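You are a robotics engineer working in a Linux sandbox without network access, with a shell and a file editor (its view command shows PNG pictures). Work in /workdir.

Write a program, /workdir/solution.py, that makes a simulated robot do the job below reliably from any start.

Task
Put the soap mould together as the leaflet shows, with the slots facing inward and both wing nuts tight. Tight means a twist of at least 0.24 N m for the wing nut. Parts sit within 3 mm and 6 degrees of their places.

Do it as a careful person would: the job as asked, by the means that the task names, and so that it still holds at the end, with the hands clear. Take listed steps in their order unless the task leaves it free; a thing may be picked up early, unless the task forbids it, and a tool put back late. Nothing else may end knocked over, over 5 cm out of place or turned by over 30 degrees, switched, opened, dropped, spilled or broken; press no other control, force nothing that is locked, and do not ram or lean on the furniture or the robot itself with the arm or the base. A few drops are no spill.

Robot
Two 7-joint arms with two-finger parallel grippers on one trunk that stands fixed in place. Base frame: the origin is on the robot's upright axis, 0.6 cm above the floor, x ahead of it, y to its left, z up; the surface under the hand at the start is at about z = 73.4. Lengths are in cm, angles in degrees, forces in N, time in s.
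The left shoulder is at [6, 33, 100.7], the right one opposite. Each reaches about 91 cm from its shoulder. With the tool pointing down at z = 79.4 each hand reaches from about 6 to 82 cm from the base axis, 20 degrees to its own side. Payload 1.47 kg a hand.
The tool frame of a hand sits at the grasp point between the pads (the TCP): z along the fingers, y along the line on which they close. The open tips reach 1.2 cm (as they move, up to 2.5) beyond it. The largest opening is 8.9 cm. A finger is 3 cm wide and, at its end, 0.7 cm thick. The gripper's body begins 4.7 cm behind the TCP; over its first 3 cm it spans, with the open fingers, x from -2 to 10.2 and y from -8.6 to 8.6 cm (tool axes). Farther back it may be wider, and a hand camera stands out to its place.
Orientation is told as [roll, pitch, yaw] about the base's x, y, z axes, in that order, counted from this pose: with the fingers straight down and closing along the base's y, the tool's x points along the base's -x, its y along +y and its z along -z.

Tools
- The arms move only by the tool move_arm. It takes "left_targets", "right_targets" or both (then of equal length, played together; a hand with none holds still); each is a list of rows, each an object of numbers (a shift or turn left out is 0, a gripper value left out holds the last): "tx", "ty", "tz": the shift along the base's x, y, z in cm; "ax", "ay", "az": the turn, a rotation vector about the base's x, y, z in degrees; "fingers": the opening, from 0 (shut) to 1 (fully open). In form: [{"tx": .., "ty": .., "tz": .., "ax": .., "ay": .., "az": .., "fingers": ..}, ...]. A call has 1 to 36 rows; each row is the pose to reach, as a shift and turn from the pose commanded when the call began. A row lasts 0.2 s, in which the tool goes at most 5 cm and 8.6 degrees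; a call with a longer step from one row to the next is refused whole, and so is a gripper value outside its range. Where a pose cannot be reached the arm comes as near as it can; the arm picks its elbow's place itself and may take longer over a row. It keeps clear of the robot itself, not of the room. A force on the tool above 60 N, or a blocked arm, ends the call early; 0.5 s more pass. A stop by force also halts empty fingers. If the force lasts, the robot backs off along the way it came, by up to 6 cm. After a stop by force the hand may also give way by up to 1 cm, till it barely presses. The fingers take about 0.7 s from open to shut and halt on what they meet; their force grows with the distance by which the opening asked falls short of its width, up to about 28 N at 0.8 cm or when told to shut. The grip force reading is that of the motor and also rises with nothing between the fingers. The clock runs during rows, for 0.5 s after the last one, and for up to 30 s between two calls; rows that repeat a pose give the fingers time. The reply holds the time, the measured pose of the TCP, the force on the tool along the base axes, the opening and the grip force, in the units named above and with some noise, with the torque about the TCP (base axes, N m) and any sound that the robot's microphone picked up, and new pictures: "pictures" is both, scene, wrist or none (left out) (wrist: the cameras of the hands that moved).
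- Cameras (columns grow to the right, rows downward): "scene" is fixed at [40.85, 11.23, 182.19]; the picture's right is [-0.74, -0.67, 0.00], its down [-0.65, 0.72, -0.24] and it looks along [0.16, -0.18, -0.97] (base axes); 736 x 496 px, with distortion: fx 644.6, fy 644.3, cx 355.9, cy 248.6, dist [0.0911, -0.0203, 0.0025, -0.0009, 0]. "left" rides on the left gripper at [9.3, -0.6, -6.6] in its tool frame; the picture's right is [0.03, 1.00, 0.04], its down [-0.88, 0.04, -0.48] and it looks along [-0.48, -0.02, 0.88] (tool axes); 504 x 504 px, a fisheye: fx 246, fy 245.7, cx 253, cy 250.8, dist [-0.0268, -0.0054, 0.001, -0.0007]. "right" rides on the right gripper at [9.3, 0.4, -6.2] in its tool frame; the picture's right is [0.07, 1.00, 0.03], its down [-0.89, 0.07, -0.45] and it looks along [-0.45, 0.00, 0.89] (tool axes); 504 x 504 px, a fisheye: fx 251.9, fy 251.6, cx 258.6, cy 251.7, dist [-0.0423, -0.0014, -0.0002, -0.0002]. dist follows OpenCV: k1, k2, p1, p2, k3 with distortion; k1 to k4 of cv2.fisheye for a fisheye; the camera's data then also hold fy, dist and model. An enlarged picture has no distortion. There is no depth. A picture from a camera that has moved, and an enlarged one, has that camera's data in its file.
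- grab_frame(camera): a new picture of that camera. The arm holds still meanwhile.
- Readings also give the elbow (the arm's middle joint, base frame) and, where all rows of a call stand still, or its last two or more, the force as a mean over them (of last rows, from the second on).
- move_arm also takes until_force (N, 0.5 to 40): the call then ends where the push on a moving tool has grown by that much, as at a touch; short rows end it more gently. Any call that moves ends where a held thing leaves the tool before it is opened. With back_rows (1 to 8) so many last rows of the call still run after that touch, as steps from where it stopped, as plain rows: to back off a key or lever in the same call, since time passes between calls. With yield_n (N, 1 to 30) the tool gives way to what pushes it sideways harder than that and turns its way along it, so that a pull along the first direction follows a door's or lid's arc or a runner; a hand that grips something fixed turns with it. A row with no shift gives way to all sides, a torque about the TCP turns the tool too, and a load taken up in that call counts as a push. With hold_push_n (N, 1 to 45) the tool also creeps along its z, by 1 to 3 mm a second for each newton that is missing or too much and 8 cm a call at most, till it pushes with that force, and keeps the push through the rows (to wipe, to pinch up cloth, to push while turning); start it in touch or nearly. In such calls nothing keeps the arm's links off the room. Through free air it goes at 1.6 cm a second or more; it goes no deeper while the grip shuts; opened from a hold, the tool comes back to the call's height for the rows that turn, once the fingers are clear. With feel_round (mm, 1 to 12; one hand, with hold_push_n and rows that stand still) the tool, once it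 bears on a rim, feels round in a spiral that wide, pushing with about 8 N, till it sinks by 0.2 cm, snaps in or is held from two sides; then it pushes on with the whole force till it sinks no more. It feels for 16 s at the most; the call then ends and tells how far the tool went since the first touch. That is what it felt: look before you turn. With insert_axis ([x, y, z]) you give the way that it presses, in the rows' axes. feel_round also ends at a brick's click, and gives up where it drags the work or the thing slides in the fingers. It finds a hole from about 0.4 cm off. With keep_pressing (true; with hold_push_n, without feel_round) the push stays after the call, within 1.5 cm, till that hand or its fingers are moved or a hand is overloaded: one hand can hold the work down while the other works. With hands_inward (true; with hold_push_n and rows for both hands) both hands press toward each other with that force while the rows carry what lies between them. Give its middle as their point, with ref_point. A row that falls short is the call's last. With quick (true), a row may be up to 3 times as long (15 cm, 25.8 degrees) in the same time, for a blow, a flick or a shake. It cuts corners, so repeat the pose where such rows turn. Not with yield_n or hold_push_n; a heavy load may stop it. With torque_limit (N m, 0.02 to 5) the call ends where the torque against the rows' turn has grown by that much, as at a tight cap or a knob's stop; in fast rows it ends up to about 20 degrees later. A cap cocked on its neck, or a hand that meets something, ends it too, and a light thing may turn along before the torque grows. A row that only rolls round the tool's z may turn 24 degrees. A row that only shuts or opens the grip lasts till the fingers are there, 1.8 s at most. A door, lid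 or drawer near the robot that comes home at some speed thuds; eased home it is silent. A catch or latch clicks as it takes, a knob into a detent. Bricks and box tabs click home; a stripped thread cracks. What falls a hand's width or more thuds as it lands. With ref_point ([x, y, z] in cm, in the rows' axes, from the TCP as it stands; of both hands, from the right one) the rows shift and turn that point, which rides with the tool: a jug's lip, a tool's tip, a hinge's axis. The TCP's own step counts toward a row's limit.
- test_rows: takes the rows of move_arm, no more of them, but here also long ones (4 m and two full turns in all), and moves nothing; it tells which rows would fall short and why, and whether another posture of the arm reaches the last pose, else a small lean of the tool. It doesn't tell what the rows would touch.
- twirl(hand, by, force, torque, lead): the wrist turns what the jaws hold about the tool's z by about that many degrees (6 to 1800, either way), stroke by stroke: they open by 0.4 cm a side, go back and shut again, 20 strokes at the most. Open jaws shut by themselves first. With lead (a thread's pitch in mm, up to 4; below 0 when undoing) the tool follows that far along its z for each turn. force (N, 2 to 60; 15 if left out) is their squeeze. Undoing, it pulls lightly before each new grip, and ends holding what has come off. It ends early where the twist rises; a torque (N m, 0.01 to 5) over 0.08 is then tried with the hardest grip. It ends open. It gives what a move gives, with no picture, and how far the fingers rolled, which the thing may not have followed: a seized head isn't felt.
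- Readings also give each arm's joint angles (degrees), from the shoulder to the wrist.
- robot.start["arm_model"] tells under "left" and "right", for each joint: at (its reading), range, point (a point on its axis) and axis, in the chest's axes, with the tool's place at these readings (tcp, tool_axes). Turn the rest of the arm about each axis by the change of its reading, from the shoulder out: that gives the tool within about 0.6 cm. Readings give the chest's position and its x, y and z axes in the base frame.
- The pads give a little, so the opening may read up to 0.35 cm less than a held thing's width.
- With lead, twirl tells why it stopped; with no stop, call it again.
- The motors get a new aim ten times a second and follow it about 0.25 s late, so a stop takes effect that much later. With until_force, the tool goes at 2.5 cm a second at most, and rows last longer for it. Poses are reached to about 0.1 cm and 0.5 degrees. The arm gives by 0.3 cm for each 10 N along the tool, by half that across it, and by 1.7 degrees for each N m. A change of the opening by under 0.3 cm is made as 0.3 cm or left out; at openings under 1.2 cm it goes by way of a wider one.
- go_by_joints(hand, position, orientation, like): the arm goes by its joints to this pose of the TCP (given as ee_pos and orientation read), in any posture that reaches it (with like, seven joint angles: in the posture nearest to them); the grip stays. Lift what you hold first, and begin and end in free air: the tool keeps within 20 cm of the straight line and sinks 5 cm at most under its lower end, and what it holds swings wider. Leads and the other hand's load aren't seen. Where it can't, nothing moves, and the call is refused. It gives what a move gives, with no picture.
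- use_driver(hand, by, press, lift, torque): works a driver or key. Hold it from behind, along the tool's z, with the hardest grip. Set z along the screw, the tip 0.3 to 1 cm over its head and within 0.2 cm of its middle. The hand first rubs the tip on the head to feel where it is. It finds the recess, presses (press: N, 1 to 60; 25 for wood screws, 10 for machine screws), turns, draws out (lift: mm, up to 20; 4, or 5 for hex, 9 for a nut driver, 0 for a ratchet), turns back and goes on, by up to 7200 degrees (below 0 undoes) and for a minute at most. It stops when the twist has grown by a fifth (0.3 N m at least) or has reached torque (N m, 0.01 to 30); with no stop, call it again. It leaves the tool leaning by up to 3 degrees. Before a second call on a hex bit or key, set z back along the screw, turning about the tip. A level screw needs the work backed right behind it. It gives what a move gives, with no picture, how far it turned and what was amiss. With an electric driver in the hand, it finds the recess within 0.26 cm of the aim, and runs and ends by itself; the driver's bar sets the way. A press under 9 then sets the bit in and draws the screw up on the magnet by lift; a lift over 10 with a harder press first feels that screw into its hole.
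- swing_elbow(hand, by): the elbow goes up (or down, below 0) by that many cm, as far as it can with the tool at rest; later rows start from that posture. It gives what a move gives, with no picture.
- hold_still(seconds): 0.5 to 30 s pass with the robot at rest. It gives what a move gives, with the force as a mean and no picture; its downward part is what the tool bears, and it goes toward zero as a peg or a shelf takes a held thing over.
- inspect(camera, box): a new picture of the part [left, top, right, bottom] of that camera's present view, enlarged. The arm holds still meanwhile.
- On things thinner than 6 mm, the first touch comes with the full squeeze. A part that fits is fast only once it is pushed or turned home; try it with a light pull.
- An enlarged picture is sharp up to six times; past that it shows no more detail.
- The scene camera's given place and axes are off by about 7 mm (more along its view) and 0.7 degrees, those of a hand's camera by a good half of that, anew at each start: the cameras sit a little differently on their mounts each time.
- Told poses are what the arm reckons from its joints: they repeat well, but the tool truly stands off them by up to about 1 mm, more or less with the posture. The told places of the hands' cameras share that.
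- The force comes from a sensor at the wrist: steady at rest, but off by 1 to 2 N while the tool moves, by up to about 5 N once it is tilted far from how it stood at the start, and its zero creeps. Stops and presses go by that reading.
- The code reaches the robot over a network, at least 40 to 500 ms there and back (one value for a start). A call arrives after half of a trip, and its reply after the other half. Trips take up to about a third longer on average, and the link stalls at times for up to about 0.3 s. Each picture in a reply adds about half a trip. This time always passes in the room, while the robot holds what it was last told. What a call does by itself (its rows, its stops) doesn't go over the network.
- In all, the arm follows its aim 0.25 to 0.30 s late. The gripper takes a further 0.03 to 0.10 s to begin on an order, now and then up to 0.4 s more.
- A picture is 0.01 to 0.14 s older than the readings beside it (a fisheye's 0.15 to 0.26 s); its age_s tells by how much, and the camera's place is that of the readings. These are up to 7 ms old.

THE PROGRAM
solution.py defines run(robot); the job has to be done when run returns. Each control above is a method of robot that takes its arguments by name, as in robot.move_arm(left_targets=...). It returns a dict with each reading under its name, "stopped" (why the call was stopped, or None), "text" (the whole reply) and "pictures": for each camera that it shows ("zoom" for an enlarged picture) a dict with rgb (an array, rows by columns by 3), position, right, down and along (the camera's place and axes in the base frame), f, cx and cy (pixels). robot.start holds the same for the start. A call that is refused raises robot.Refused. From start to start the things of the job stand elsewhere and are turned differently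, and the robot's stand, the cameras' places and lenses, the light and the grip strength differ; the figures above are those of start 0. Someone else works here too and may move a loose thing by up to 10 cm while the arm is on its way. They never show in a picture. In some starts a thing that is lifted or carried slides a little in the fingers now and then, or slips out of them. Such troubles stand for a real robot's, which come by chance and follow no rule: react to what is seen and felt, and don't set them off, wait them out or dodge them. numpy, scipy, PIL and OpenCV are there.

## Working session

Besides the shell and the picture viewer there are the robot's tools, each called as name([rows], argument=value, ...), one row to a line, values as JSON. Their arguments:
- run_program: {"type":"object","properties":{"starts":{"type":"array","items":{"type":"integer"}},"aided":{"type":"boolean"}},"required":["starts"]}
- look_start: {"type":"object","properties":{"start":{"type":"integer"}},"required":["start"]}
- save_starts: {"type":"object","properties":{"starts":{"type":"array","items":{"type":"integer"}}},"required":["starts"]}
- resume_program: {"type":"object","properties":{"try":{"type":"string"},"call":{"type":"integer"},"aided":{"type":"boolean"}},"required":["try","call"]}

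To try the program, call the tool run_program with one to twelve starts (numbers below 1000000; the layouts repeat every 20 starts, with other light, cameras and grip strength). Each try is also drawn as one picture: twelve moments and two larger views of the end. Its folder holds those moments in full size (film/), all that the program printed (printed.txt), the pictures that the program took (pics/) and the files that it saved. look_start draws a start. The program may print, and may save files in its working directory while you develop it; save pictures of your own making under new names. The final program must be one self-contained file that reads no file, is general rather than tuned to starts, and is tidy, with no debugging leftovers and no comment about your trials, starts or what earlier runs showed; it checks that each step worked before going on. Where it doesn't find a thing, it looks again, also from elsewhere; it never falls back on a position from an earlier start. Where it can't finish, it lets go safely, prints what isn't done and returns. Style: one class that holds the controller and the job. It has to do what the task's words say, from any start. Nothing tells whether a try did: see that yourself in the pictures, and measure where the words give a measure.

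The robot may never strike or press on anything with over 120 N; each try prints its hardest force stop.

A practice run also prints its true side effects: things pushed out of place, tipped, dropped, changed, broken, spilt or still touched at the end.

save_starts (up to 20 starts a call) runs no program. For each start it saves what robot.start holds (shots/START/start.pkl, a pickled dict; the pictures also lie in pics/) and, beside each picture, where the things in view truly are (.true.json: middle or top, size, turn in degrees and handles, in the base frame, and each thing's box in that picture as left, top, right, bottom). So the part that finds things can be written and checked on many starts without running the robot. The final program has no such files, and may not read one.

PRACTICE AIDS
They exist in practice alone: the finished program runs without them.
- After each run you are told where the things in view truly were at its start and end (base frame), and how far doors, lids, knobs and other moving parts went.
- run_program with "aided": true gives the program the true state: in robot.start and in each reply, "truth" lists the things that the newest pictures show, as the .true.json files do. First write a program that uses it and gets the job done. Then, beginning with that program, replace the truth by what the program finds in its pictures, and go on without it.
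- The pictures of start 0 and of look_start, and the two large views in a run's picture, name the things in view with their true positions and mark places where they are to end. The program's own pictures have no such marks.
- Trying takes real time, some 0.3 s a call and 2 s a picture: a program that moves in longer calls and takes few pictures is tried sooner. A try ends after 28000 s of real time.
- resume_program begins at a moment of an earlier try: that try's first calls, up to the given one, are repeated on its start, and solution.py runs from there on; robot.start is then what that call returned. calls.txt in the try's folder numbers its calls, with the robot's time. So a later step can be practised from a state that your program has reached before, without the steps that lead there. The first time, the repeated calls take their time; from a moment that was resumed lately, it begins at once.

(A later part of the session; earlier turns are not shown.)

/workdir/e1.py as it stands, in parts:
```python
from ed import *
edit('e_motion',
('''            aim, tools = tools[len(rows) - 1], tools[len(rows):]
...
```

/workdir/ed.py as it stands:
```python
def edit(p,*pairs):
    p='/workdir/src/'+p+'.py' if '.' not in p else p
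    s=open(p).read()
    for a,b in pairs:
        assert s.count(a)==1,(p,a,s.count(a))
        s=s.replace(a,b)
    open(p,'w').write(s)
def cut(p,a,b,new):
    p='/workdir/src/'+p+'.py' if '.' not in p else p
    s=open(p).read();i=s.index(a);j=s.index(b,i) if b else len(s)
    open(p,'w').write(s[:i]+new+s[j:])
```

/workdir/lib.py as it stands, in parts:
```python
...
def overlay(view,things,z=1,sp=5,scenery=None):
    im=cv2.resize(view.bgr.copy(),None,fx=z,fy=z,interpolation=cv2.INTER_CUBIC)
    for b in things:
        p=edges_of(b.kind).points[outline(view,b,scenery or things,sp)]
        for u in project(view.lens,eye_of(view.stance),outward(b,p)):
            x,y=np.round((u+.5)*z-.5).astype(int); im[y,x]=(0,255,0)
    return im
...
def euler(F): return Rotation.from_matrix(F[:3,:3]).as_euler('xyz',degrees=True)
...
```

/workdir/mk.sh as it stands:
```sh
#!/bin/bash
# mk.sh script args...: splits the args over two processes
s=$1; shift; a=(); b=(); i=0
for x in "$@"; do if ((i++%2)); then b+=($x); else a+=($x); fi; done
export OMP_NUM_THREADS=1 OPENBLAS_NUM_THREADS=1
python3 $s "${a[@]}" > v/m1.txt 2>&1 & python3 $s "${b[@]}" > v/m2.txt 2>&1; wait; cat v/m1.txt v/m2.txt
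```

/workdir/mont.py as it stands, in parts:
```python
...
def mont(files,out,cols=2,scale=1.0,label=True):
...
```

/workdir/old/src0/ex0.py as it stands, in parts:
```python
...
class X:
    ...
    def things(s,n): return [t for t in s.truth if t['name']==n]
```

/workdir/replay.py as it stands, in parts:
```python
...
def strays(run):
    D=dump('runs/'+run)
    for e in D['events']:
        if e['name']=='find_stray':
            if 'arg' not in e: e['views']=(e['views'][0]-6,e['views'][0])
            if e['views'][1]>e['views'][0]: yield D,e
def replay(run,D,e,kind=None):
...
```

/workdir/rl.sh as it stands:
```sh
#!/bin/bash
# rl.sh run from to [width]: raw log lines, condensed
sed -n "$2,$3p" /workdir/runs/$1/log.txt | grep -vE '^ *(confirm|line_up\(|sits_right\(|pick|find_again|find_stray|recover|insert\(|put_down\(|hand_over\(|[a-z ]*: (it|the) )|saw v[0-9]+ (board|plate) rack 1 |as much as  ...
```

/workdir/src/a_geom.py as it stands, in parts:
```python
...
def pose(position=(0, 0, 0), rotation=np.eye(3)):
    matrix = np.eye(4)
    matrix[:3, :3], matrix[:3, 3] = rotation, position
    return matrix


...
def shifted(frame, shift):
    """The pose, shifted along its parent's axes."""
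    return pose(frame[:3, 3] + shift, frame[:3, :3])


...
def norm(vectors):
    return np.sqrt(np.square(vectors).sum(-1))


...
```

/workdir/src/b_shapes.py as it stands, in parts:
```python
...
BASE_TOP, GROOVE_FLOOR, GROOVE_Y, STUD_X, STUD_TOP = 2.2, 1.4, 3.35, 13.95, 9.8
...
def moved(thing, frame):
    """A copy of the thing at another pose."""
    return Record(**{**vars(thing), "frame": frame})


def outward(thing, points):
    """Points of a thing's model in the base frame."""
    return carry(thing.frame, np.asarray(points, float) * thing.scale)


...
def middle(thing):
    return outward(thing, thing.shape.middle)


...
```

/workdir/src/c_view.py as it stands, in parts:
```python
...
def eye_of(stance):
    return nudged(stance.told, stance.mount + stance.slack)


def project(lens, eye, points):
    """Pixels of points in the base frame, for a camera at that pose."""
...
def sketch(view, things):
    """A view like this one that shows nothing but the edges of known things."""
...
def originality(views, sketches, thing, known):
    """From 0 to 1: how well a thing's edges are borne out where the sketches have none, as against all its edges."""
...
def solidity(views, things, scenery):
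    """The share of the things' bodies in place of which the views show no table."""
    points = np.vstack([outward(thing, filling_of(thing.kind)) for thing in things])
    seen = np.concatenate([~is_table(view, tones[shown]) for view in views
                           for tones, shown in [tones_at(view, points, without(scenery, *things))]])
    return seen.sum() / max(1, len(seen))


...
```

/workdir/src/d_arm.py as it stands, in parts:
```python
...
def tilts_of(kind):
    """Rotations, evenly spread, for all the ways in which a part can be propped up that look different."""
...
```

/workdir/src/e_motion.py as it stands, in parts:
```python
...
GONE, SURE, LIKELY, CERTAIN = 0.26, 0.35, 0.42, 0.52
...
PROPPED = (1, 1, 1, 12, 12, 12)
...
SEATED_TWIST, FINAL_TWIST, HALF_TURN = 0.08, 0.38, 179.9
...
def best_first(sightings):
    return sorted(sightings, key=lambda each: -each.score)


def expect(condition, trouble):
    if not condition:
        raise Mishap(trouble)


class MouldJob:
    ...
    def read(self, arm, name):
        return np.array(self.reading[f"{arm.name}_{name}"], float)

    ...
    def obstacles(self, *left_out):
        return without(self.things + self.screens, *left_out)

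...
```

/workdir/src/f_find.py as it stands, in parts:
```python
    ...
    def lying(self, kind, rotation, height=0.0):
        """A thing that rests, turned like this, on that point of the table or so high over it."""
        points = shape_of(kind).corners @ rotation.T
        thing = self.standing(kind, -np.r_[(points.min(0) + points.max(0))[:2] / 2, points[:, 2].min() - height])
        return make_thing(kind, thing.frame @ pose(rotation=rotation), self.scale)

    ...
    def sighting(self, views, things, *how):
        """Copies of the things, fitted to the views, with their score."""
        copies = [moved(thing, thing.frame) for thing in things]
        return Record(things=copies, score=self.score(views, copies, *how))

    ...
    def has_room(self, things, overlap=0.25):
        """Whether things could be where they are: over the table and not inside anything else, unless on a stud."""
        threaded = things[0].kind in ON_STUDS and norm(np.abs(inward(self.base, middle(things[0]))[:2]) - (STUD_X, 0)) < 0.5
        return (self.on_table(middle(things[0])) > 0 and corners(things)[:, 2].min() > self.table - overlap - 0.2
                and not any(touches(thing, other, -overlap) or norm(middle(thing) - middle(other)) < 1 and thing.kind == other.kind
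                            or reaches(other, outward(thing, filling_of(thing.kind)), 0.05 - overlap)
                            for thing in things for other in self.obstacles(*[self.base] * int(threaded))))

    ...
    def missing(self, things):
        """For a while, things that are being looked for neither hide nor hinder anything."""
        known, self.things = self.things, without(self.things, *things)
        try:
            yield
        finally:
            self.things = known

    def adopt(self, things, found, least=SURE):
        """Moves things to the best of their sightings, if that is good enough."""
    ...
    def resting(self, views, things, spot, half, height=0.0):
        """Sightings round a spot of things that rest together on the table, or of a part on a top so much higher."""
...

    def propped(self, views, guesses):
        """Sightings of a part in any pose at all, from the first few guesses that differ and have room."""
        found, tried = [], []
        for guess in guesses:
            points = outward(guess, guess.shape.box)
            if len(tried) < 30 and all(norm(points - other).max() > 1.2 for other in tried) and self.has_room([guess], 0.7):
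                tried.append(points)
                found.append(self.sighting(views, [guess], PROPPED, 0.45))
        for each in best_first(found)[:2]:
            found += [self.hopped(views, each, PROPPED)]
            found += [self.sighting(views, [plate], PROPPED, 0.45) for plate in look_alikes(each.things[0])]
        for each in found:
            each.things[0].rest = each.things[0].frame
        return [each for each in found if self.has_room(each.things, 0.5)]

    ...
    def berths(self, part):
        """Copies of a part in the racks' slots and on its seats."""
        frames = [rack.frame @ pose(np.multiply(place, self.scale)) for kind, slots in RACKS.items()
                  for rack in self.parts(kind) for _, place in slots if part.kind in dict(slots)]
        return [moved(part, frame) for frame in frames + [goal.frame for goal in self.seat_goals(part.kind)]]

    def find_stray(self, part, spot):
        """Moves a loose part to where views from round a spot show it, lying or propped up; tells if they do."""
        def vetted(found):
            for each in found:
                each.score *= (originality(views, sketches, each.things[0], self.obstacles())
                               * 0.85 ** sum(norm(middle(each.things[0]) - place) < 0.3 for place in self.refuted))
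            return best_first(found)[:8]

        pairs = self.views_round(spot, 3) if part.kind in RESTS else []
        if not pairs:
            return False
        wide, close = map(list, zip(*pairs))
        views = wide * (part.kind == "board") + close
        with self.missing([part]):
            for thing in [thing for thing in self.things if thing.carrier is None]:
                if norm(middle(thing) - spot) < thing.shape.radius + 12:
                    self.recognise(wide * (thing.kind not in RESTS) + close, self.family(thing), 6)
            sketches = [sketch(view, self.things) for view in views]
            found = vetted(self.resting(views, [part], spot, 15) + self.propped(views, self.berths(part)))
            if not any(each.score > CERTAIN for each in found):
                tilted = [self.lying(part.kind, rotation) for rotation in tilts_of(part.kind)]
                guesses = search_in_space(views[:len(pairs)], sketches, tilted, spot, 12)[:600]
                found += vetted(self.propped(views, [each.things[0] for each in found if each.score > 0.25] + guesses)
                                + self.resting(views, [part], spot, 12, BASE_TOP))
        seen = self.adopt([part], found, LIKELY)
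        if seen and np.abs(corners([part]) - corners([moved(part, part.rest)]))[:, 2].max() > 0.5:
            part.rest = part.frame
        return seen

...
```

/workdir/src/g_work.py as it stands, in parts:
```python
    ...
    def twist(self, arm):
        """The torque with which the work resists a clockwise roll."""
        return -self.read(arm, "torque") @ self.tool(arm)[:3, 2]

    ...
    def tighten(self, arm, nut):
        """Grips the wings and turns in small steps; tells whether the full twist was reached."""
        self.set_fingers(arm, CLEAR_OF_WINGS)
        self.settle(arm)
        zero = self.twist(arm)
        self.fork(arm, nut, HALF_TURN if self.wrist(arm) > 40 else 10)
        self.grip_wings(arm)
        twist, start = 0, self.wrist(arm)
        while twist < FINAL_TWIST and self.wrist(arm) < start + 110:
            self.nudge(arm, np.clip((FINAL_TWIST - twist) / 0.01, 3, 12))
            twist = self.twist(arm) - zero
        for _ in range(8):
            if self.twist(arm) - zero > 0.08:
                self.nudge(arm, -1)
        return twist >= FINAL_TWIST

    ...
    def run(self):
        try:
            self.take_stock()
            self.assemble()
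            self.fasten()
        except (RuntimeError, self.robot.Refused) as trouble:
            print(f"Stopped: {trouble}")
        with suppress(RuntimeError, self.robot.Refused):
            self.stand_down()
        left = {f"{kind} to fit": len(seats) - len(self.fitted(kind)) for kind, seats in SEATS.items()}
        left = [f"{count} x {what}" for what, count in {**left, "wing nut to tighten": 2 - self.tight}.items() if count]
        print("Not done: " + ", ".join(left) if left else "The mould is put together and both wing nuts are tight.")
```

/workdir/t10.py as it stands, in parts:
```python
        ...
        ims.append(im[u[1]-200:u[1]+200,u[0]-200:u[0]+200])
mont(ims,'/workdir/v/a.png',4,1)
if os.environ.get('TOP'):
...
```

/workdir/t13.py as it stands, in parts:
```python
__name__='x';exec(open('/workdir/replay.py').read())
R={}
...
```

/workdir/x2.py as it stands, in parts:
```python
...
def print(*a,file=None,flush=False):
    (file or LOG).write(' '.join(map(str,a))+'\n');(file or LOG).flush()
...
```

```bash
cd /workdir && timeout 100 python3 sm.py 032 | cut -c1-400; mkdir -p old/src_032 && cp src/* old/src_032/; grep -A45 "^ *tighten(" runs/032_start100/log.txt | grep -E "nudge|tighten" | cut -c1-120 | head -60
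```

```text
032_start100 cal.74 B B v46bo.40 E E D D D Y Y W pick=Fa put_ W put_ v139ba.41 T0.46 T0.39 T0.67
032_start101 cal.76 B B E E v68en.44 D D D Y Y W pick=Fa put_ W put_ T0.40 T0.42 T0.48
032_start102 cal.77 B B E E D D D Y Y hand W put_ W put_ T0.04 T0.38 T0.01 T0.03 T0.38 T0.33
032_start103 cal.77 B B E E D D D Y Y W put_ W put_ T0.40 T0.43 T0.65
032_start104 cal.65 B B E v60?.44 v60?.44 E D D D Y Y W put_ W put_ T0.40 T0.03 T0.38 T0.42
032_start105 cal.73 B B E E v68en.44 D D D Y pick=Fa Y W put_ W pick=Fa put_ T0.39 T0.42 T0.69
032_start106 cal.72 B B v46bo.44 E E D D D Y Y W put_ W put_ T0.38 T0.41 T0.46
032_start107 cal.76 B B E E v68en.44 v69?.43 D D D Y Y W put_ !258:the right tool went since the first touch: [-.33, -.28, -.01] W put_ put_ T0.43 T0.43 T0.40
032_start108 cal.75 B B E E D D D Y Y <214> fsT v122?.41 W put_ W put_ put_ T0.46 T0.41 T0.66
032_start109 cal.77 B B E E D righ D D Y Y W put_ W put_ <280> fsT put_ <305:the fingers missed it> fsT put_ <320> fsT put_ T0.44 T0.39 T0.64
032_start110 cal.76 B B E E D D D Y Y W put_ W put_ put_ T0.39 T0.40 T0.65
032_start114 cal.74 B B E E D D D Y Y W put_ W fetch fsT put_ <302> NSv155 fsFa T0.40 T0.43 T0.66
   tighten(left, wing nut<[56.7   7.87 81.81][ 0.2  0.2 15.9]>) t=1197 call=536 cpu=100
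     nudge 12 j7 4 twist 0.060 other 0.020 [-0.4  0.9 -0.5] [-0.7 -0.5 -0.3]
     nudge 12 j7 15 twist 0.100 other 0.010 [-0.8  1.3  0. ] [-0.4 -0.2 -0.2]
     nudge 12 j7 26 twist 0.139 other 0.010 [-0.1  0.8 -0.3] [-0.8 -0.5  0. ]
     nudge 12 j7 37 twist 0.199 other -0.010 [-0.2  0.4  0.2] [-0.6  0.2 -0.1]
     nudge 12 j7 48 twist 0.240 other -0.000 [ 1.3  1.9 -0.3] [-1.7 -0.9  0. ]
     nudge 12 j7 59 twist 0.371 other 0.010 [ 1.   1.8 -0.2] [-2.3 -0.6 -0.1]
     nudge 4 j7 63 twist 0.461 other -0.010 [ 1.7  2.5 -0.2] [-1.9 -0.6  0. ]
     nudge -1 j7 62 twist 0.222 other 0.030 [ 0.3  2.2 -0.4] [-1.8 -1.  -0.3]
     nudge -1 j7 62 twist -0.149 other 0.050 [-0.2  1.6 -0.1] [-0.7 -0.8 -0.2]
   tighten -> True 
   tighten(right, wing nut<[ 49.46 -18.9   81.81][  -0.1    0.1 -164.3]>) t=1330 call=603 cpu=101
     nudge 12 j7 -96 twist 0.390 other 0.019 [-1.1  0.4 -0.3] [0.4 0.8 0. ]
     nudge -1 j7 -97 twist 0.130 other 0.029 [-0.5  0.3 -0.3] [-0.2  0.5  0.1]
     nudge -1 j7 -97 twist -0.140 other 0.034 [-0.3  0.2  0. ] [-0.8  1.3 -0.1]
   tighten -> True 
 tighten check
 nudge 3 j7 -106 twist 0.673 other -0.210 [0.4 0.1 0. ] [-1.6  1.7 -0.2]
 nudge -1 j7 -106 twist 0.355 other -0.120 [-0.1  0.5  0. ] [-1.7  1.6 -0.2]
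 tighten check
```

View /workdir/runs/032_start109/film.png

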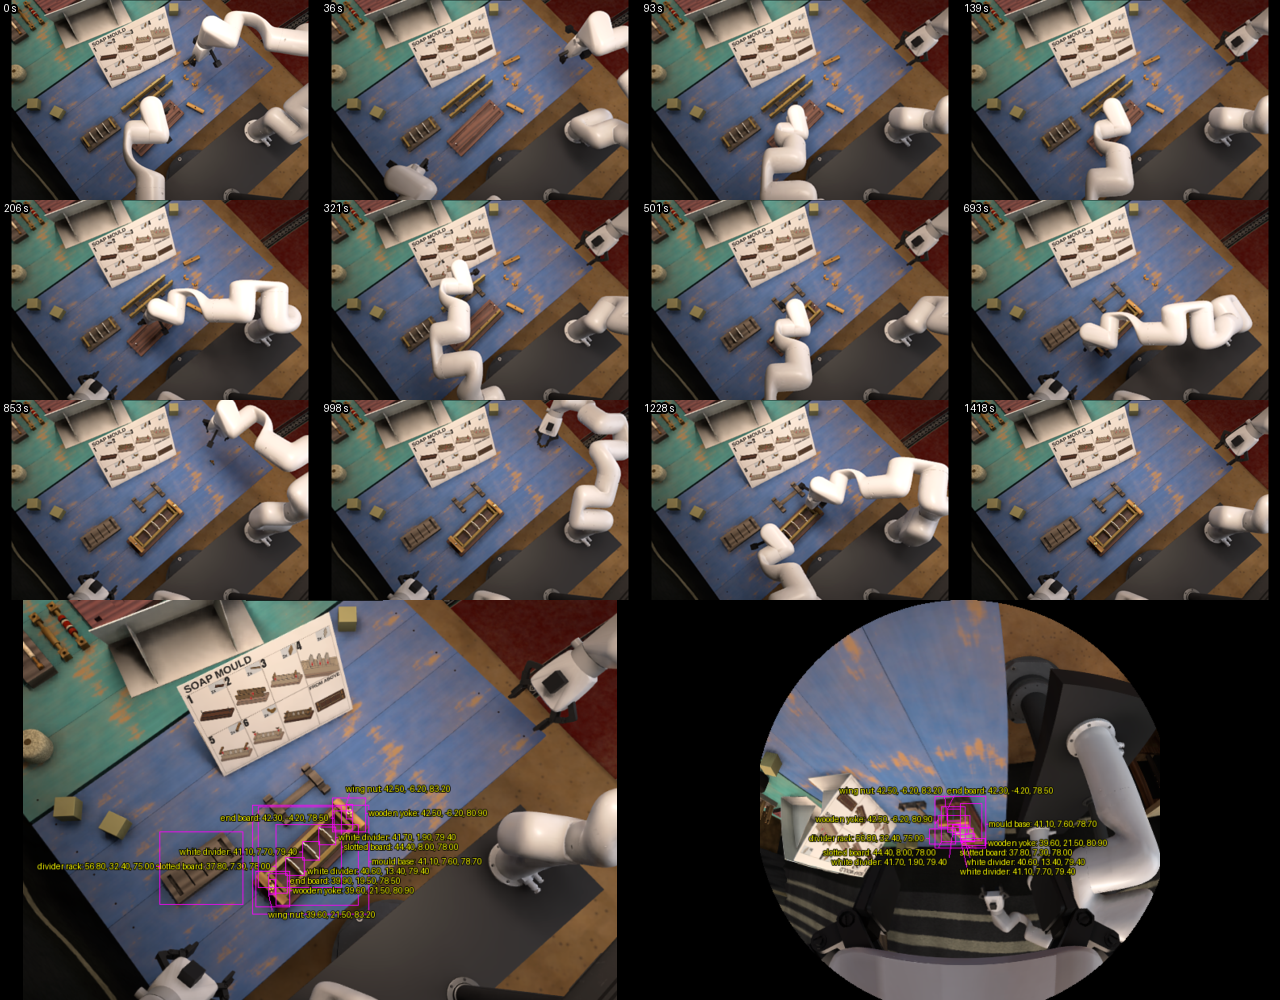

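```bash
cd /workdir && for f in runs/032_*/log.txt; do echo -n "${f:14:3} "; grep -E "nudge|tighten" $f | sed -E 's/.*nudge (-?[0-9]+) j7 [-0-9]+ twist ([-0-9.]+)[0-9] .*/\1:\2/; s/.*tighten\((.).*/|\1/; s/.*tighten -> (.).*/\1/; s/.*tighten check/chk/' | sed 's/0\././' | tr '\n' ' ' | cut -c1-600; echo; done
```

```text
100 |l 12:.06 12:.10 12:.13 12:.19 12:.24 12:.37 4:.46 -1:.22 -1:-.14 T |r 12:.39 -1:.13 -1:-.14 T chk 3:.67 -1:.35 chk 

101 |l 12:.16 12:.22 12:.28 10:.36 3:.40 -1:.05 T |r 12:.07 12:.13 12:.16 12:.31 9:.36 4:.37 3:.42 -1:.08 T chk 3:.48 -1:.10 chk 

102 |l 12:.00 12:.02 12:.02 12:.02 12:.01 12:.02 12:.03 12:.02 12:.01 12:-.00 F |l 12:.06 12:.09 12:.14 12:.20 12:.27 10:.34 3:.37 -1:.16 -1:-.11 T |r 12:.01 12:.00 12:.01 12:-.01 12:.00 12:-.01 12:-.00 12:-.02 12:.00 12:.01 F |r 12:.00 12:-.02 12:-.02 12:.03 12:.02 12:.03 12:.02 12:.02 12:.01 12:.02 F |r 12:.07 12:.10 12:.15 12:.21 12:.29 8:.37 3:.38 -1:.12 -1:-.13 T chk 3:.32 -1:.07 chk 

103 |l 12:.12 12:.20 12:.27 11:.34 4:.40 -1:-.03 T |r 12:.22 12:.36 3:.43 -1:.09 -1:-.11 T chk 3:.64 -1:.41 chk 

104 |l 12:.09 12:.14 12:.20 12:.28 9:.37 3:.40 -1:.06 T |r 12:.00 12:.01 12:-.01 12:-.01 12:-.01 12:.02 12:.02 12:.03 12:.00 12:.01 F |r 12:.11 12:.16 12:.23 12:.38 -1:.09 -1:-.13 T chk 3:.42 -1:.03 chk 

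105 |l 12:.14 12:.21 12:.28 11:.38 3:.39 -1:.09 -1:-.07 T |r 12:.26 12:.42 -1:.12 -1:-.12 T chk 3:.69 -1:.38 chk 

106 |l 12:.14 12:.19 12:.28 10:.31 7:.38 -1:.12 -1:-.11 T |r 12:.08 12:.12 12:.15 12:.23 12:.30 8:.41 -1:.13 -1:-.14 T chk 3:.46 -1:.14 chk 

107 |l 12:.06 12:.13 12:.18 12:.19 12:.35 3:.43 -1:.17 -1:-.09 T |r 12:.08 12:.10 12:.16 12:.24 12:.31 8:.38 3:.43 -1:.10 -1:-.04 T chk 3:.39 -1:.06 chk 

108 |l 12:.10 12:.13 12:.19 12:.27 11:.46 -1:.36 -1:.11 -1:-.08 T |r 12:.40 -1:.13 -1:-.14 T chk 3:.66 -1:.42 chk 

109 |l 12:.08 12:.10 12:.16 12:.22 12:.29 8:.44 -1:.17 -1:-.12 T |r 12:.19 12:.38 -1:.19 -1:-.05 T chk 3:.64 -1:.42 chk 

110 |l 12:.21 12:.25 12:.39 -1:.18 -1:-.10 T |r 12:.28 11:.40 -1:.25 -1:-.02 T chk 3:.65 -1:.41 chk 

114 |l 12:.09 12:.11 12:.17 12:.33 3:.40 -1:.13 -1:-.08 T |r 12:.22 12:.36 3:.43 -1:.20 -1:-.08 T chk 3:.65 -1:.31 chk 
```

```bash
cd /workdir && n=$(grep -n "right_board(" runs/032_start109/log.txt | head -1 | cut -d: -f1); ./rl.sh 032_start109 $((n-16)) $((n+20)) 170; echo; ./rl.sh 032_start114 296 330 200
```

```text
saw v64 end board 1 .58/1 moved [-. -.02 -.] [-.2 . -.] 
set_fingers -> .99 
saw v67 base 4 .70/1 moved [.01 -.02 -.09] [. -.2 .2] 
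saw v68 end board 1 .53/22 moved [. .03 .02] [-.7 -.1 .2] 
lower -> 1.85 entry 5.08 short 1.80 F [-.5 -.1 .] off [-.05 .01] [-.02 -.17 .26]
set_fingers -> 1.8 
saw v70 base 5 .60/1 moved [.04 . -.08] [-.1 -.1 -.1] 
seated? [v69 v70 v71] .62 [-.03 .01 -.02] [1.7 -.2 -.1] 
seated? [v69 v70 v71] .60 [-.03 .01 -.02] [1.7 -.3 -.1] 
sits_right -> True 
place(divider) t=446 call=226
right_board(board<[44.25 7.94 75.16][9.5 -.3 96.6]>) t=446 call=226
choose -> [divider<[56.67 28.3 74.42][.2 -.1 89.1]> plan(left w0 pt[. -. 6.] at<[56.69 28.29 82.15][-.1 . 179.1]> to<[40.97 7.53 83.66][-.1 .3 -173.4]> seat 0 cost .02)] 
saw v73 plate rack 4 .65/1 moved [.01 .05 .01] [.1 -. -.1] 
saw v73 divider 1 .76/1 moved [.01 -.01 -.01] [. -.1 .1] 
set_fingers -> .27 
saw v76 base 5 .71/1 moved [.01 -. -.07] [. -.1 -.1] 
saw v77 divider 1 .73/2 moved [-.01 -.05 .03] [-.2 -.1 .2] 
play short <[40.93 7.54 83.42][.1 .2 -173.4]> at <[40.97 7.55 83.71][. .1 -173.6]> [-.8 .1 .7] [29.9 4.5 6.2 135.2 -.8 40.2 43.1]
lower -> .0908 entry 5.08 short -.20 F [-.8 .1 .7] off [.05 -.] [.06 -.07 .16]
set_fingers -> 1.08 
saw v79 base 6 .68/1 moved [.01 -. -.04] [.1 -.1 .1] 
seated? [v78 v79 v80] .71 [-. . .04] [-. . .1] 
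seated? [v78 v79 v80] .71 [-. . .04] [. . .1] 

saw v149 wing nut 1 .59/1 moved [-.03 .05 .14] [.1 -.3 .] 
set_fingers -> 3.72 
! 483 stopped in row 35 (left hand): the held thing left the tool
MISHAP it slipped out of the fingers
NOT SEEN v155 wing nut 1 .22/16 moved [. . .] [. . .] 
saw v157 wing nut 1 .65/2 moved [5.42 5.63 -17.51] [-9.3 15. 40.9] 
choose -> [wing nut<[59.57 64.9 73.81][. . 94.5]> plan(left w0 pt[-. -. 1.7] at<[59.57 64.9 76.8][. . -175.5]> to<[61.37 16.07 85.06][.1 .1 -141.]> seat 1 cost .07)] 
saw v159 wing nut 1 .69/1 moved [-.01 -.01 .06] [-.6 .1 .1] 
set_fingers -> 3.72 
saw v162 base 11 .63/1 moved [-. -.05 -.1] [-.1 -.2 .2] 
saw v163 wing nut 1 .67/2 moved [-.01 -.01 -.05] [.1 .1 .1] 
play short <[61.35 16.03 85.02][-. .6 -141.]> at <[61.36 16.05 85.88][-.1 .4 -140.7]> [. -.4 .5] [12.9 27.1 5. 99. -3.3 53.8 58.6]
lower -> .663 entry 1.28 short -.20 F [. -.4 .5] off [.03 -.01] [.08 -.18 -.26]
set_fingers -> 4.56 
saw v165 base 12 .55/1 moved [-.04 .08 .04] [-.1 .1 -.2] 
seated? [v164 v165 v166] .67 [-.03 -.01 .05] [-.3 -.1 .] 
seated? [v164 v165 v166] .67 [-.03 -.01 .05] [-.3 -.1 .] 
sits_right -> True 
fasten() t=977 call=537
```

```bash
cd /workdir && ./rl.sh 032_start114 262 296 260; grep -h "choose -> \[wing" runs/032_*/log.txt | grep "seat None" | sed -E 's/.*nut<\[([^]]*)\].*plan\((\w+).*to<\[([^]]*)\].*cost/\1 \2 \3/' | tr -s ' '
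```

```text
saw v136 wing nut 1 .75/2 moved [.02 -.01 .01] [. -. -.1] 
play short <[51.5 -9.63 84.99][. .2 -80.4]> at <[51.52 -9.62 86.35][.1 -.1 -80.5]> [.5 -.3 .3] [9.3 15.7 19. 116. -6.9 49.3 -67.3]
lower -> 1.16 entry 1.28 short -.20 F [.5 -.3 .3] off [.01 .02] [-.09 -.3 .13]
! 426 stopped in row 3 (right hand): it sank and bears again, or is held from two sides
play short <[51.52 -9.62 86.35][.1 -.1 -80.5]> at <[51.47 -9.67 85.8][. .4 -80.6]> [.9 -.3 .5] [9. 16.1 19. 116.6 -6.5 48.2 -67.7]
set_fingers -> 4.56 
saw v138 base 11 .58/1 moved [-.02 -.15 -.01] [-.3 -.1 -.5] 
seated? [v137 v138 v139] .66 [-. -.02 .02] [-.9 .2 .7] 
seated? [v137 v138 v139] .66 [-. -.02 .02] [-.9 .2 .7] 
sits_right -> True 
place(wing nut) t=757 call=435
choose -> [wing nut<[85.98 -22.25 74.57][90. . -14.7]> plan(right wNone pt[-.43 .4 1.07] at<[84.77 -23. 76.93][.7 25.7 165.8]>)] 
saw v141 wing nut 1 .74/1 moved [-.14 -.02 -.] [-. .1 .] 
set_fingers -> 2.13 
play short <[49.98 21.97 75.94][.8 25.8 165.9]> at <[49.93 21.99 76.74][.8 25.8 165.9]> [-.6 -.3 1.1] [62.4 56.5 -7.5 69.3 -24.6 49.9 88.2]
set_fingers -> 4.08 
saw v147 base 11 .64/1 moved [.09 .07 -.1] [-.2 . .2] 
saw v147 wing nut 1 .72/3 moved [.88 .19 .57] [.2 -34.1 .2] 
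choose -> [wing nut<[51.85 21.97 74.56][90. . -48.7]> plan(left w0 pt[. . 1.7] at<[50.22 20.53 76.85][. -40. 41.3]> to<[54.31 56.98 76.47][-. 40. 150.]> seat None cost 3.46)] 
saw v149 wing nut 1 .59/1 moved [-.03 .05 .14] [.1 -.3 .] 
 55.66 -26.5 74.13 right 54.97 -36.32 76.05 3.33)] 
 50.27 -23.78 74.13 right 54. -36.06 76.04 3.39)] 
 69.56 -40.77 74.13 right 56. -41.43 76.27 6.30)] 
 39.97 -21.71 74.9 right 54. -46.05 76.8 3.31)] 
 46.06 -32.37 74.89 right 56. -36.05 76.8 3.36)] 
 45.99 -24.05 74.9 right 55.03 -34.32 76.8 3.34)] 
44.63 0.56 75. left 56. -26. 76.87 3.69)] 
 45.7 -18.04 75. right 44. -4. 76.87 3.32)] 
 48.71 -26.05 74.02 right 53.03 -24.32 75.93 3.44)] 
 72.6 -28.89 74.02 right 42.97 -9.68 75.93 3.65)] 
 27.08 -34.31 75.42 right 53.02 -44.31 77.32 3.41)] 
 61.33 -32.88 75.43 right 57.02 -33.69 77.33 3.29)] 
 43.65 -30.51 74.53 right 53.03 -28.31 76.44 3.34)] 
61.12 -8.42 74.9 right 57. -22.26 76.48 6.67)] 
61.17 -8.34 74.47 right 57. -22.27 76.45 3.38)] 
 40.9 -37.4 75.08 right 54. -42. 76.94 3.39)] 
 74.84 -23.86 75.07 right 59. -40.26 76.94 3.34)] 
 58.66 -48.1 74.83 right 56. -40.03 76.73 3.30)] 
 30.21 -34.16 74.84 right 53.81 -37.67 77.16 42.82)] 
 54.56 -38.93 74.84 right 54.98 -39.7 76.73 3.28)] 
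 52.88 -30.93 75.29 right 53.03 -31.69 77.19 3.31)] 
 72.82 -35.16 75.27 right 57.7 -34.53 77.19 41.50)] 
 58.63 -33.06 75.29 right 56.97 -32.31 77.19 3.24)] 
 45.58 -24.97 74.6 right 54. -44.07 76.5 3.42)] 
 52.96 -22.73 74.59 right 54. -44.06 76.5 3.30)] 
 50.51 -41.74 75.96 right 54. -46.96 76.2 87.73)] 
 54.04 -46.92 74.6 right 54. -47.93 76.5 3.28)] 
 53.65 -50.07 74.56 right 54. -48.03 76.51 3.45)] 
 54.04 -46.1 74.97 right 54. -48. 76.54 6.70)] 
 54.15 -22.66 74.94 right 56.97 -22.32 76.85 3.54)] 
58.17 -5.92 74.94 right 43.88 -1.79 77.04 41.57)] 
44.57 -2.89 74.94 right 44.97 -3.68 76.85 3.31)] 
 73.79 -22.44 74.57 right 56. -29.69 76.45 5.72)] 
51.85 21.97 74.56 left 54.31 56.98 76.47 3.46)] 
```

View /workdir/runs/032_start114/film.png

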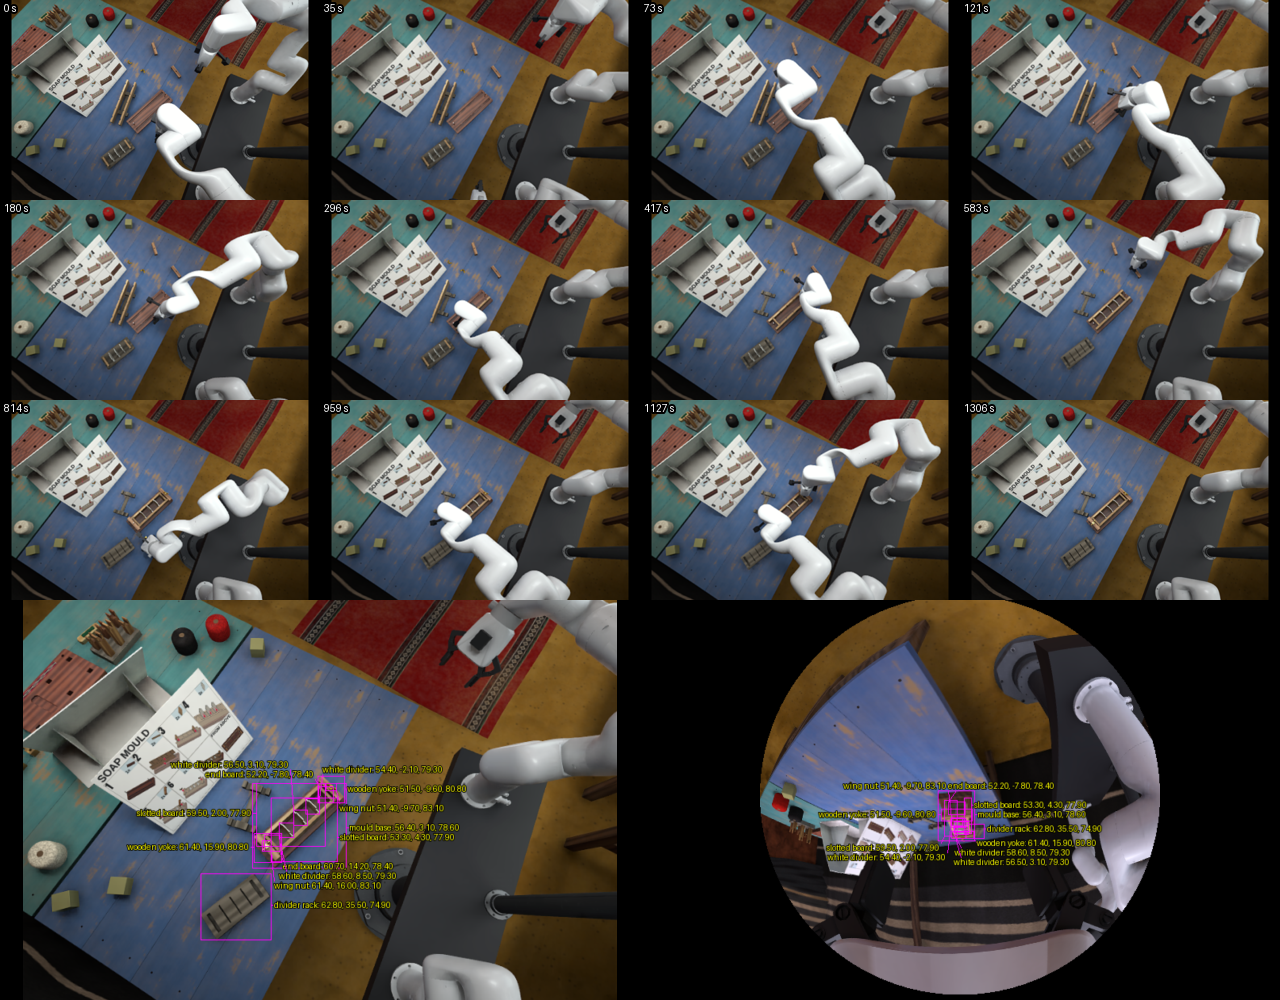

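```bash
cd /workdir && cat replay.py && cat > t15.py <<'E'
__name__='x';exec(open('/workdir/replay.py').read())
ims=[]
for a in sys.argv[1:]:
    run,n=a.split(':');run=run.replace('_','_start');n=int(n)
    D,e=next((D,e) for D,e in strays(run) if e['views'][0]<=n<e['views'][1])
    G=[]
    _s=search_in_space
    def search_in_space(*a):
        r=_s(*a);G[:]=r;return r
    j,part,V,S=replay(run,D,e)
    search_in_space=_s
    T=[t for k in range(*e['views']) for t in D['views'][k].get('truth') or [] if t['name'][-4:]==part.kind[-4:] and t.get('tilt',0)>5][-1]
    close=V[1::2];rng=np.random.default_rng(0);found=[]
    with j.missing([part]):
        sk=[sketch(v,j.things) for v in close]
        Rs=[R for R in Rotation.random(40000,random_state=1).as_matrix() if abs(np.degrees(np.arccos(R[2,2]))-T['tilt'])<4]
        for R in Rs:
            g=moved(part,pose(rotation=R));g.frame=shifted(g.frame,T['centre']-middle(g))
            if len(found)<250 and j.has_room([g],0.7): found.append(j.sighting(close,[g],PROPPED,0.45))
        b=best_first(found)[0];t=b.things[0]
        P=outward(t,t.shape.corners)
        def dist(g): return norm(outward(g,g.shape.corners)[:,None]-P).min(1).max()
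        d=np.array([dist(g) for g in G])
        print(len(found),'best',[round(s.score,2) for s in best_first(found)[:4]],'orig',round(originality(close,sk,t,j.obstacles()),2),'solid',round(solidity(close,[t],j.obstacles()),2),'room',j.has_room([t],0.5),middle(t)-T['centre'],euler(t.frame).round(),'ranks',[(int(k),round(d[k],1),j.has_room([G[k]],0.7)) for k in np.flatnonzero(d<2.2)[:6]])
        for v in close:
            im=overlay(v,[t],2,3,j.things+[t]);u=(2*project(v.lens,eye_of(v.stance),middle(t)[None])[0]).astype(int).clip(180,im.shape[0]-180)
            ims.append(im[u[1]-180:u[1]+180,u[0]-180:u[0]+180])
mont(ims,'/workdir/v/a.png',6,0.8)
E
OMP_NUM_THREADS=1 timeout 550 python3 t15.py 031_63:118 031_76:151 031_78:125 031_78:190
```

```text
# offline helpers: a job from a run's state; find_stray on recorded views
exec(open('/workdir/lib.py').read())
def job_at(run,call=None):
    run=sorted(glob.glob(f'/workdir/runs/{run}'))[0]
    calls=sorted(int(f.split('_')[-1][:-4]) for f in glob.glob(run+'/state_*.pkl'))
    call=max(c for c in calls if call is None or c<=call)
    j=MouldJob.__new__(MouldJob);j.refuted=[];j.__dict__.update(pickle.load(open(f'{run}/state_{call}.pkl','rb')))
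    for t in j.things: t.shape=shape_of(t.kind)
    return j
def restore(j,snap,part=None):
    j.things=things_of(snap);j.base=j.things[0];j.screens=j.screens[:2]
    for t in j.things:
        if t.kind not in RESTS: t.rest=pose(j.table*Z)
    for t in j.things:
        if t.kind in RESTS:
            racks=[r for r in j.things if t.kind in dict(RACKS.get(r.kind,[])) and abs(t.frame[2,3]-j.table-.7)<.3 and norm(middle(t)-middle(r))<10]
            t.carrier=j.base if t.seat is not None else racks[0] if racks and t is not part else None
            if t.carrier: t.home=inverse(t.carrier.frame)@t.frame
def strays(run):
    D=dump('runs/'+run)
    for e in D['events']:
        if e['name']=='find_stray':
            if 'arg' not in e: e['views']=(e['views'][0]-6,e['views'][0])
            if e['views'][1]>e['views'][0]: yield D,e
def replay(run,D,e,kind=None):
    j=job_at(run);restore(j,e['before']);V=views_of(D,range(*e['views']))
    if 'arg' in e: part=j.things[e['arg']]
    else:
        c=np.mean([v.stance.told[:3,3]+v.stance.told[:3,2]*30 for v in V[1::2]],0)
        part=min((t for t in j.things if t.kind in RESTS and t.carrier is None),key=lambda t:norm((middle(t)-c)[:2]))
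    part.carrier=part.seat=None
    j.views_round=lambda *a:[V[k:k+2] for k in range(0,len(V),2)]
    adopt=j.adopt;S=[]
    def a(things,found,*r): S[:]=sorted(found,key=lambda f:-f.score);return adopt(things,found,*r)
    j.adopt=a;t0=time.time();ok=j.find_stray(part,e.get('spot',np.r_[middle(part)[:2],j.table]))
    T=[t for n in range(*e['views']) for t in D['views'][n].get('truth') or [] if t['name'][-4:]==part.kind[-4:] and (part.kind!='board' or 'slot' in t['name']) and(part.kind!='end board' or 'end' in t['name'])]
    t=min(T,key=lambda t:norm(t['centre']-middle(part))) if T else None
    print(run,e['views'],part.kind,ok,np.round([s.score for s in S[:4]],2),middle(part).round(1),euler(part.frame).round(),t and ((t['centre']-middle(part)).round(1),t['tilt']),f'{time.time()-t0:.0f}s',flush=True)
    return j,part,V,S
if __name__=='__main__':
    for run in sys.argv[1:]:
        for D,e in islice(strays(run),int(os.environ.get('N',9))): replay(run,D,e)
031_start63 (113, 119) divider False [0.23 0.21 0.2  0.19] [52.7  1.6 88.2] [ -0.   0. 105.] (array([ 0.9, -2.8, -8.5]), 43) 27s
250 best [np.float64(0.61), np.float64(0.58), np.float64(0.58), np.float64(0.57)] orig 1 solid 1.0 room True [-0.032 -0.018  0.141] [-40.  15. -36.] ranks [(159, np.float64(2.1), True), (198, np.float64(1.6), True), (231, np.float64(2.0), True), (235, np.float64(1.8), True), (242, np.float64(0.9), True), (261, np.float64(0.9), True)]
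031_start76 (146, 152) divider False [0.28 0.25 0.18 0.17] [40.3 -5.5 89.3] [-0. -0. 96.] (array([  0.3,  -3. , -10.7]), 52) 12s
250 best [np.float64(0.76), np.float64(0.76), np.float64(0.76), np.float64(0.76)] orig 1 solid 1.0 room True [-0.017 -0.015  0.091] [   0.  -52. -174.] ranks [(137, np.float64(0.6), True), (187, np.float64(1.3), True), (197, np.float64(0.6), True), (239, np.float64(2.1), True), (250, np.float64(1.2), False), (295, np.float64(1.7), True)]
031_start78 (120, 126) divider False [0.24 0.21 0.21 0.21] [49.4  2.4 87.8] [ 0. -0. 83.] (array([-0.6, -0.7, -6.4]), 44) 12s
250 best [np.float64(0.65), np.float64(0.65), np.float64(0.65), np.float64(0.65)] orig 1 solid 1.0 room True [ 0.025  0.054 -0.074] [-42. -13.  72.] ranks [(60, np.float64(1.5), True), (72, np.float64(1.4), True), (86, np.float64(2.2), True), (121, np.float64(1.8), True), (134, np.float64(2.1), True), (149, np.float64(1.5), True)]
031_start78 (185, 191) divider False [0.33 0.33 0.31 0.31] [63.8 32.1 88.3] [ 0.  0. 94.] (array([-12.8,  -0.8, -11.9]), 129) 9s
250 best [np.float64(0.33), np.float64(0.33), np.float64(0.33), np.float64(0.33)] orig 1 solid 0.79 room True [ 0.022 -0.05  -0.103] [-129.   -0.  -86.] ranks [(3, np.float64(1.7), True), (4, np.float64(1.8), True), (5, np.float64(2.1), True), (10, np.float64(2.0), True), (12, np.float64(1.9), True), (15, np.float64(1.8), True)]
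```

View /workdir/v/a.png

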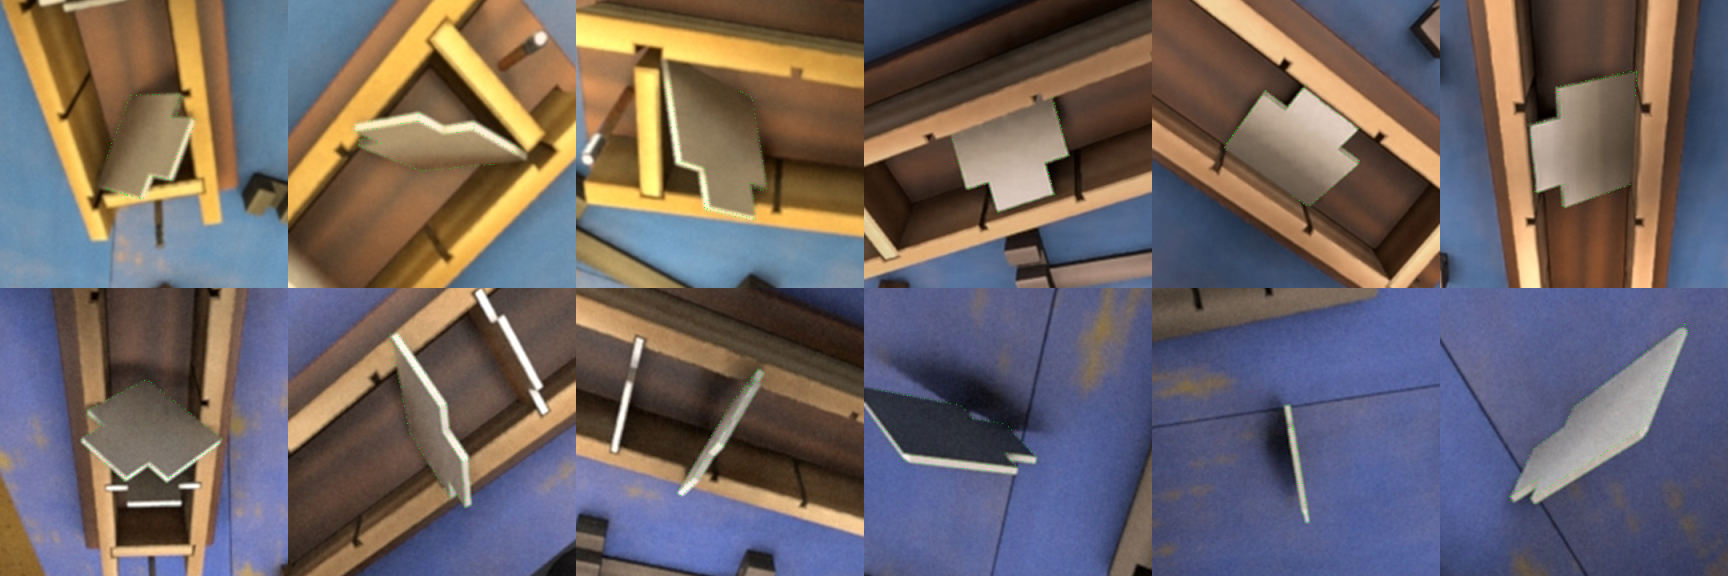

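```bash
cd /workdir && python3 - <<'E'
from ed import *
cut('f_find','    def propped(self','        for each in best_first(found)[:2]:','''    def distinct(self, guesses):
        """Those guesses at a part's pose that have room and differ from the ones before."""
        boxes = []
        for guess in guesses:
            box = outward(guess, guess.shape.box)
            if all(norm(box - other).max() > 1.2 for other in boxes) and self.has_room([guess], 0.7):
                boxes.append(box)
                yield guess

    def propped(self, views, guesses):
        """Sightings of a part in any pose at all, from the next thirty guesses."""
        found = [self.sighting(views, [guess], PROPPED, 0.45) for guess in islice(guesses, 30)]
''')
cut('f_find','            found = vetted(self.resting(views, [part], spot, 15)','        seen = self.adopt([part], found, LIKELY)','''            found = vetted(self.resting(views, [part], spot, 15) + self.propped(views, self.distinct(self.berths(part))))
            if not certain(found):
                tilted = [self.lying(part.kind, rotation) for rotation in tilts_of(part.kind)]
                guesses = self.distinct([each.things[0] for each in found if each.score > 0.25]
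                                        + search_in_space(views[:len(pairs)], sketches, tilted, spot, 12)[:900])
                found += vetted(self.resting(views, [part], spot, 12, BASE_TOP))
                for _ in range(10):
                    found += vetted(self.propped(views, guesses))
                    if certain(found):
                        break
''')
edit('e_motion',('''def expect(condition''','''def certain(sightings):
    return any(each.score > CERTAIN for each in sightings)


def expect(condition'''))
edit('g_work',("if not any(each.score > CERTAIN for each in found):","if not certain(found):"),
("if self.twist(arm) - zero > 0.08:","if self.twist(arm) - zero > FINAL_TWIST / 2:"),
("        except (RuntimeError, self.robot.Refused) as trouble:","        except Exception as trouble:"))
E
cat t11.py; OMP_NUM_THREADS=1 timeout 550 python3 t10.py 031_63:118 031_76:151 031_78:125 031_78:190
```

```text
# all first find_stray events of runs: score and error
__name__='x';exec(open('/workdir/replay.py').read())
import io,contextlib
for run in sys.argv[1:]:
    out=[];seen=set()
    for D,e in strays(run):
        if 'arg' not in e: continue
        k=e['before'][e['arg']][0];key=(e['arg'],)
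        if key in seen or k not in RESTS: continue
        seen.add(key);t0=time.time()
        with contextlib.redirect_stdout(io.StringIO()): j,part,V,S=replay(run,D,e)
        T=[t for n in range(*e['views']) for t in D['views'][n].get('truth') or [] if t['name'][-4:]==k[-4:] and (k!='board' or 'slot' in t['name']) and(k!='end board' or 'end' in t['name'])]
        err=[min([norm(t['centre']-middle(s.things[0])) for t in T] or [99]) for s in S]
        good=max([s.score for s,x in zip(S,err) if x<.42] or [0]);bad=max([s.score for s,x in zip(S,err) if x>=.42] or [0])
        out.append(f"{k[0]}{e['views'][0]}:{good:.2f}/{bad:.2f}".replace('0.','.')+('!' if good<max(LIKELY,bad) else ''))
    print(run,' '.join(out),flush=True)
031_start63 (113, 119) divider True [0.58 0.58 0.45 0.44] [53.6 -1.2 79.8] [ 40. -15. 143.] (array([ 0. ,  0. , -0.1]), 43) 41s
  spot [52.7  1.6 73.3] [((51.3, 7.2, 78.8), 0), ((53.6, -1.2, 79.7), 43), ((71.6, 22.4, 77.2), 0)]
031_start76 (146, 152) divider True [0.75 0.74 0.73 0.73] [40.6 -8.5 78.7] [   0.  -52. -174.] (array([ 0. ,  0. , -0.1]), 52) 30s
  spot [40.3 -5.5 74.4] [((40.6, -8.5, 78.6), 52), ((61.6, 27.3, 78.3), 0), ((62.4, 23.5, 78.3), 0)]
031_start78 (120, 126) divider True [0.65 0.65 0.47 0.42] [48.8  1.8 81.3] [-42. -13.  72.] (array([-0. , -0.1,  0.1]), 44) 16s
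  spot [49.4  2.4 73. ] [((48.8, -3.0, 78.5), 0), ((48.8, 1.7, 81.4), 44), ((63.8, 32.1, 77.0), 0)]
031_start78 (185, 191) divider False [0.34 0.34 0.34 0.33] [63.8 32.1 88.3] [ 0.  0. 94.] (array([-12.8,  -0.8, -11.9]), 129) 40s
  spot [63.8 32.1 73. ] [((49.0, -2.5, 78.5), 0), ((49.6, 3.0, 78.5), 0), ((51.0, 31.3, 76.4), 129)]
```

```bash
cd /workdir && ls runs | sed 's/_start.*//' | sort | uniq -c | tail -12; (./mk.sh t11.py $(cd runs; ls -d 031_* 027_*) > v/t11.txt 2>&1 &) ; sleep 560; cat v/m1.txt v/m2.txt
```

```text
      4 021
      6 022
     12 023
     10 024
     12 025
      1 026
     10 027
      1 028
      1 029
      1 030
     10 031
     12 032
027_start41 e56:.74/.31 e73:.72/.23 d81:.73/.55 d122:.71/.38 y515:.65/.03 w619:.67/.00
027_start43 b38:.66/.00 b46:.79/.46 e69:.70/.48 e86:.71/.59 d122:.84/.23 d130:.66/.52 d147:.65/.00 y164:.60/.31
027_start46 e56:.71/.00 e64:.57/.47 d93:.66/.29 d164:.00/.69! w449:.70/.00
027_start49 e56:.64/.17 e111:.00/.22! d130:.00/.29! d169:.61/.35 d186:.52/.38 y258:.00/.58! w298:.74/.09 w319:.74/.00
027_start52 e56:.76/.60 d227:.00/.26! w547:.73/.24
031_start60 b38:.64/.43
027_start42 e56:.78/.51 e73:.78/.18 d92:.87/.42 d115:.67/.45 d145:.77/.54 y176:.66/.00 y238:.66/.00
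027_start45 e56:.77/.27 e73:.80/.58 d90:.74/.47 d107:.91/.17 d138:.68/.49 y155:.00/.10! y165:.62/.00 w219:.70/.23 w229:.68/.50
027_start48 e56:.00/.24! e89:.71/.56 d106:.00/.25! d137:.67/.49 d154:.67/.38 y207:.56/.37 y215:.00/.04! w257:.56/.09 w280:.64/.00
027_start51 b38:.68/.00 b59:.72/.00 e67:.73/.31 e90:.65/.18 d109:.73/.32 d126:.87/.32 d149:.68/.53 y182:.59/.23 w269:.67/.36 w279:.70/.23
027_start57 b38:.70/.00 b46:.69/.11 e69:.57/.44 e116:.82/.26 d141:.72/.36 d242:.93/.35 y273:.00/.12! w360:.67/.16 w381:.73/.00
031_start61 e56:.74/.17 e83:.80/.25
031_start64 b38:.68/.00 b46:.66/.26 e63:.64/.61 e86:.76/.07 d113:.90/.36 d142:.66/.37
```

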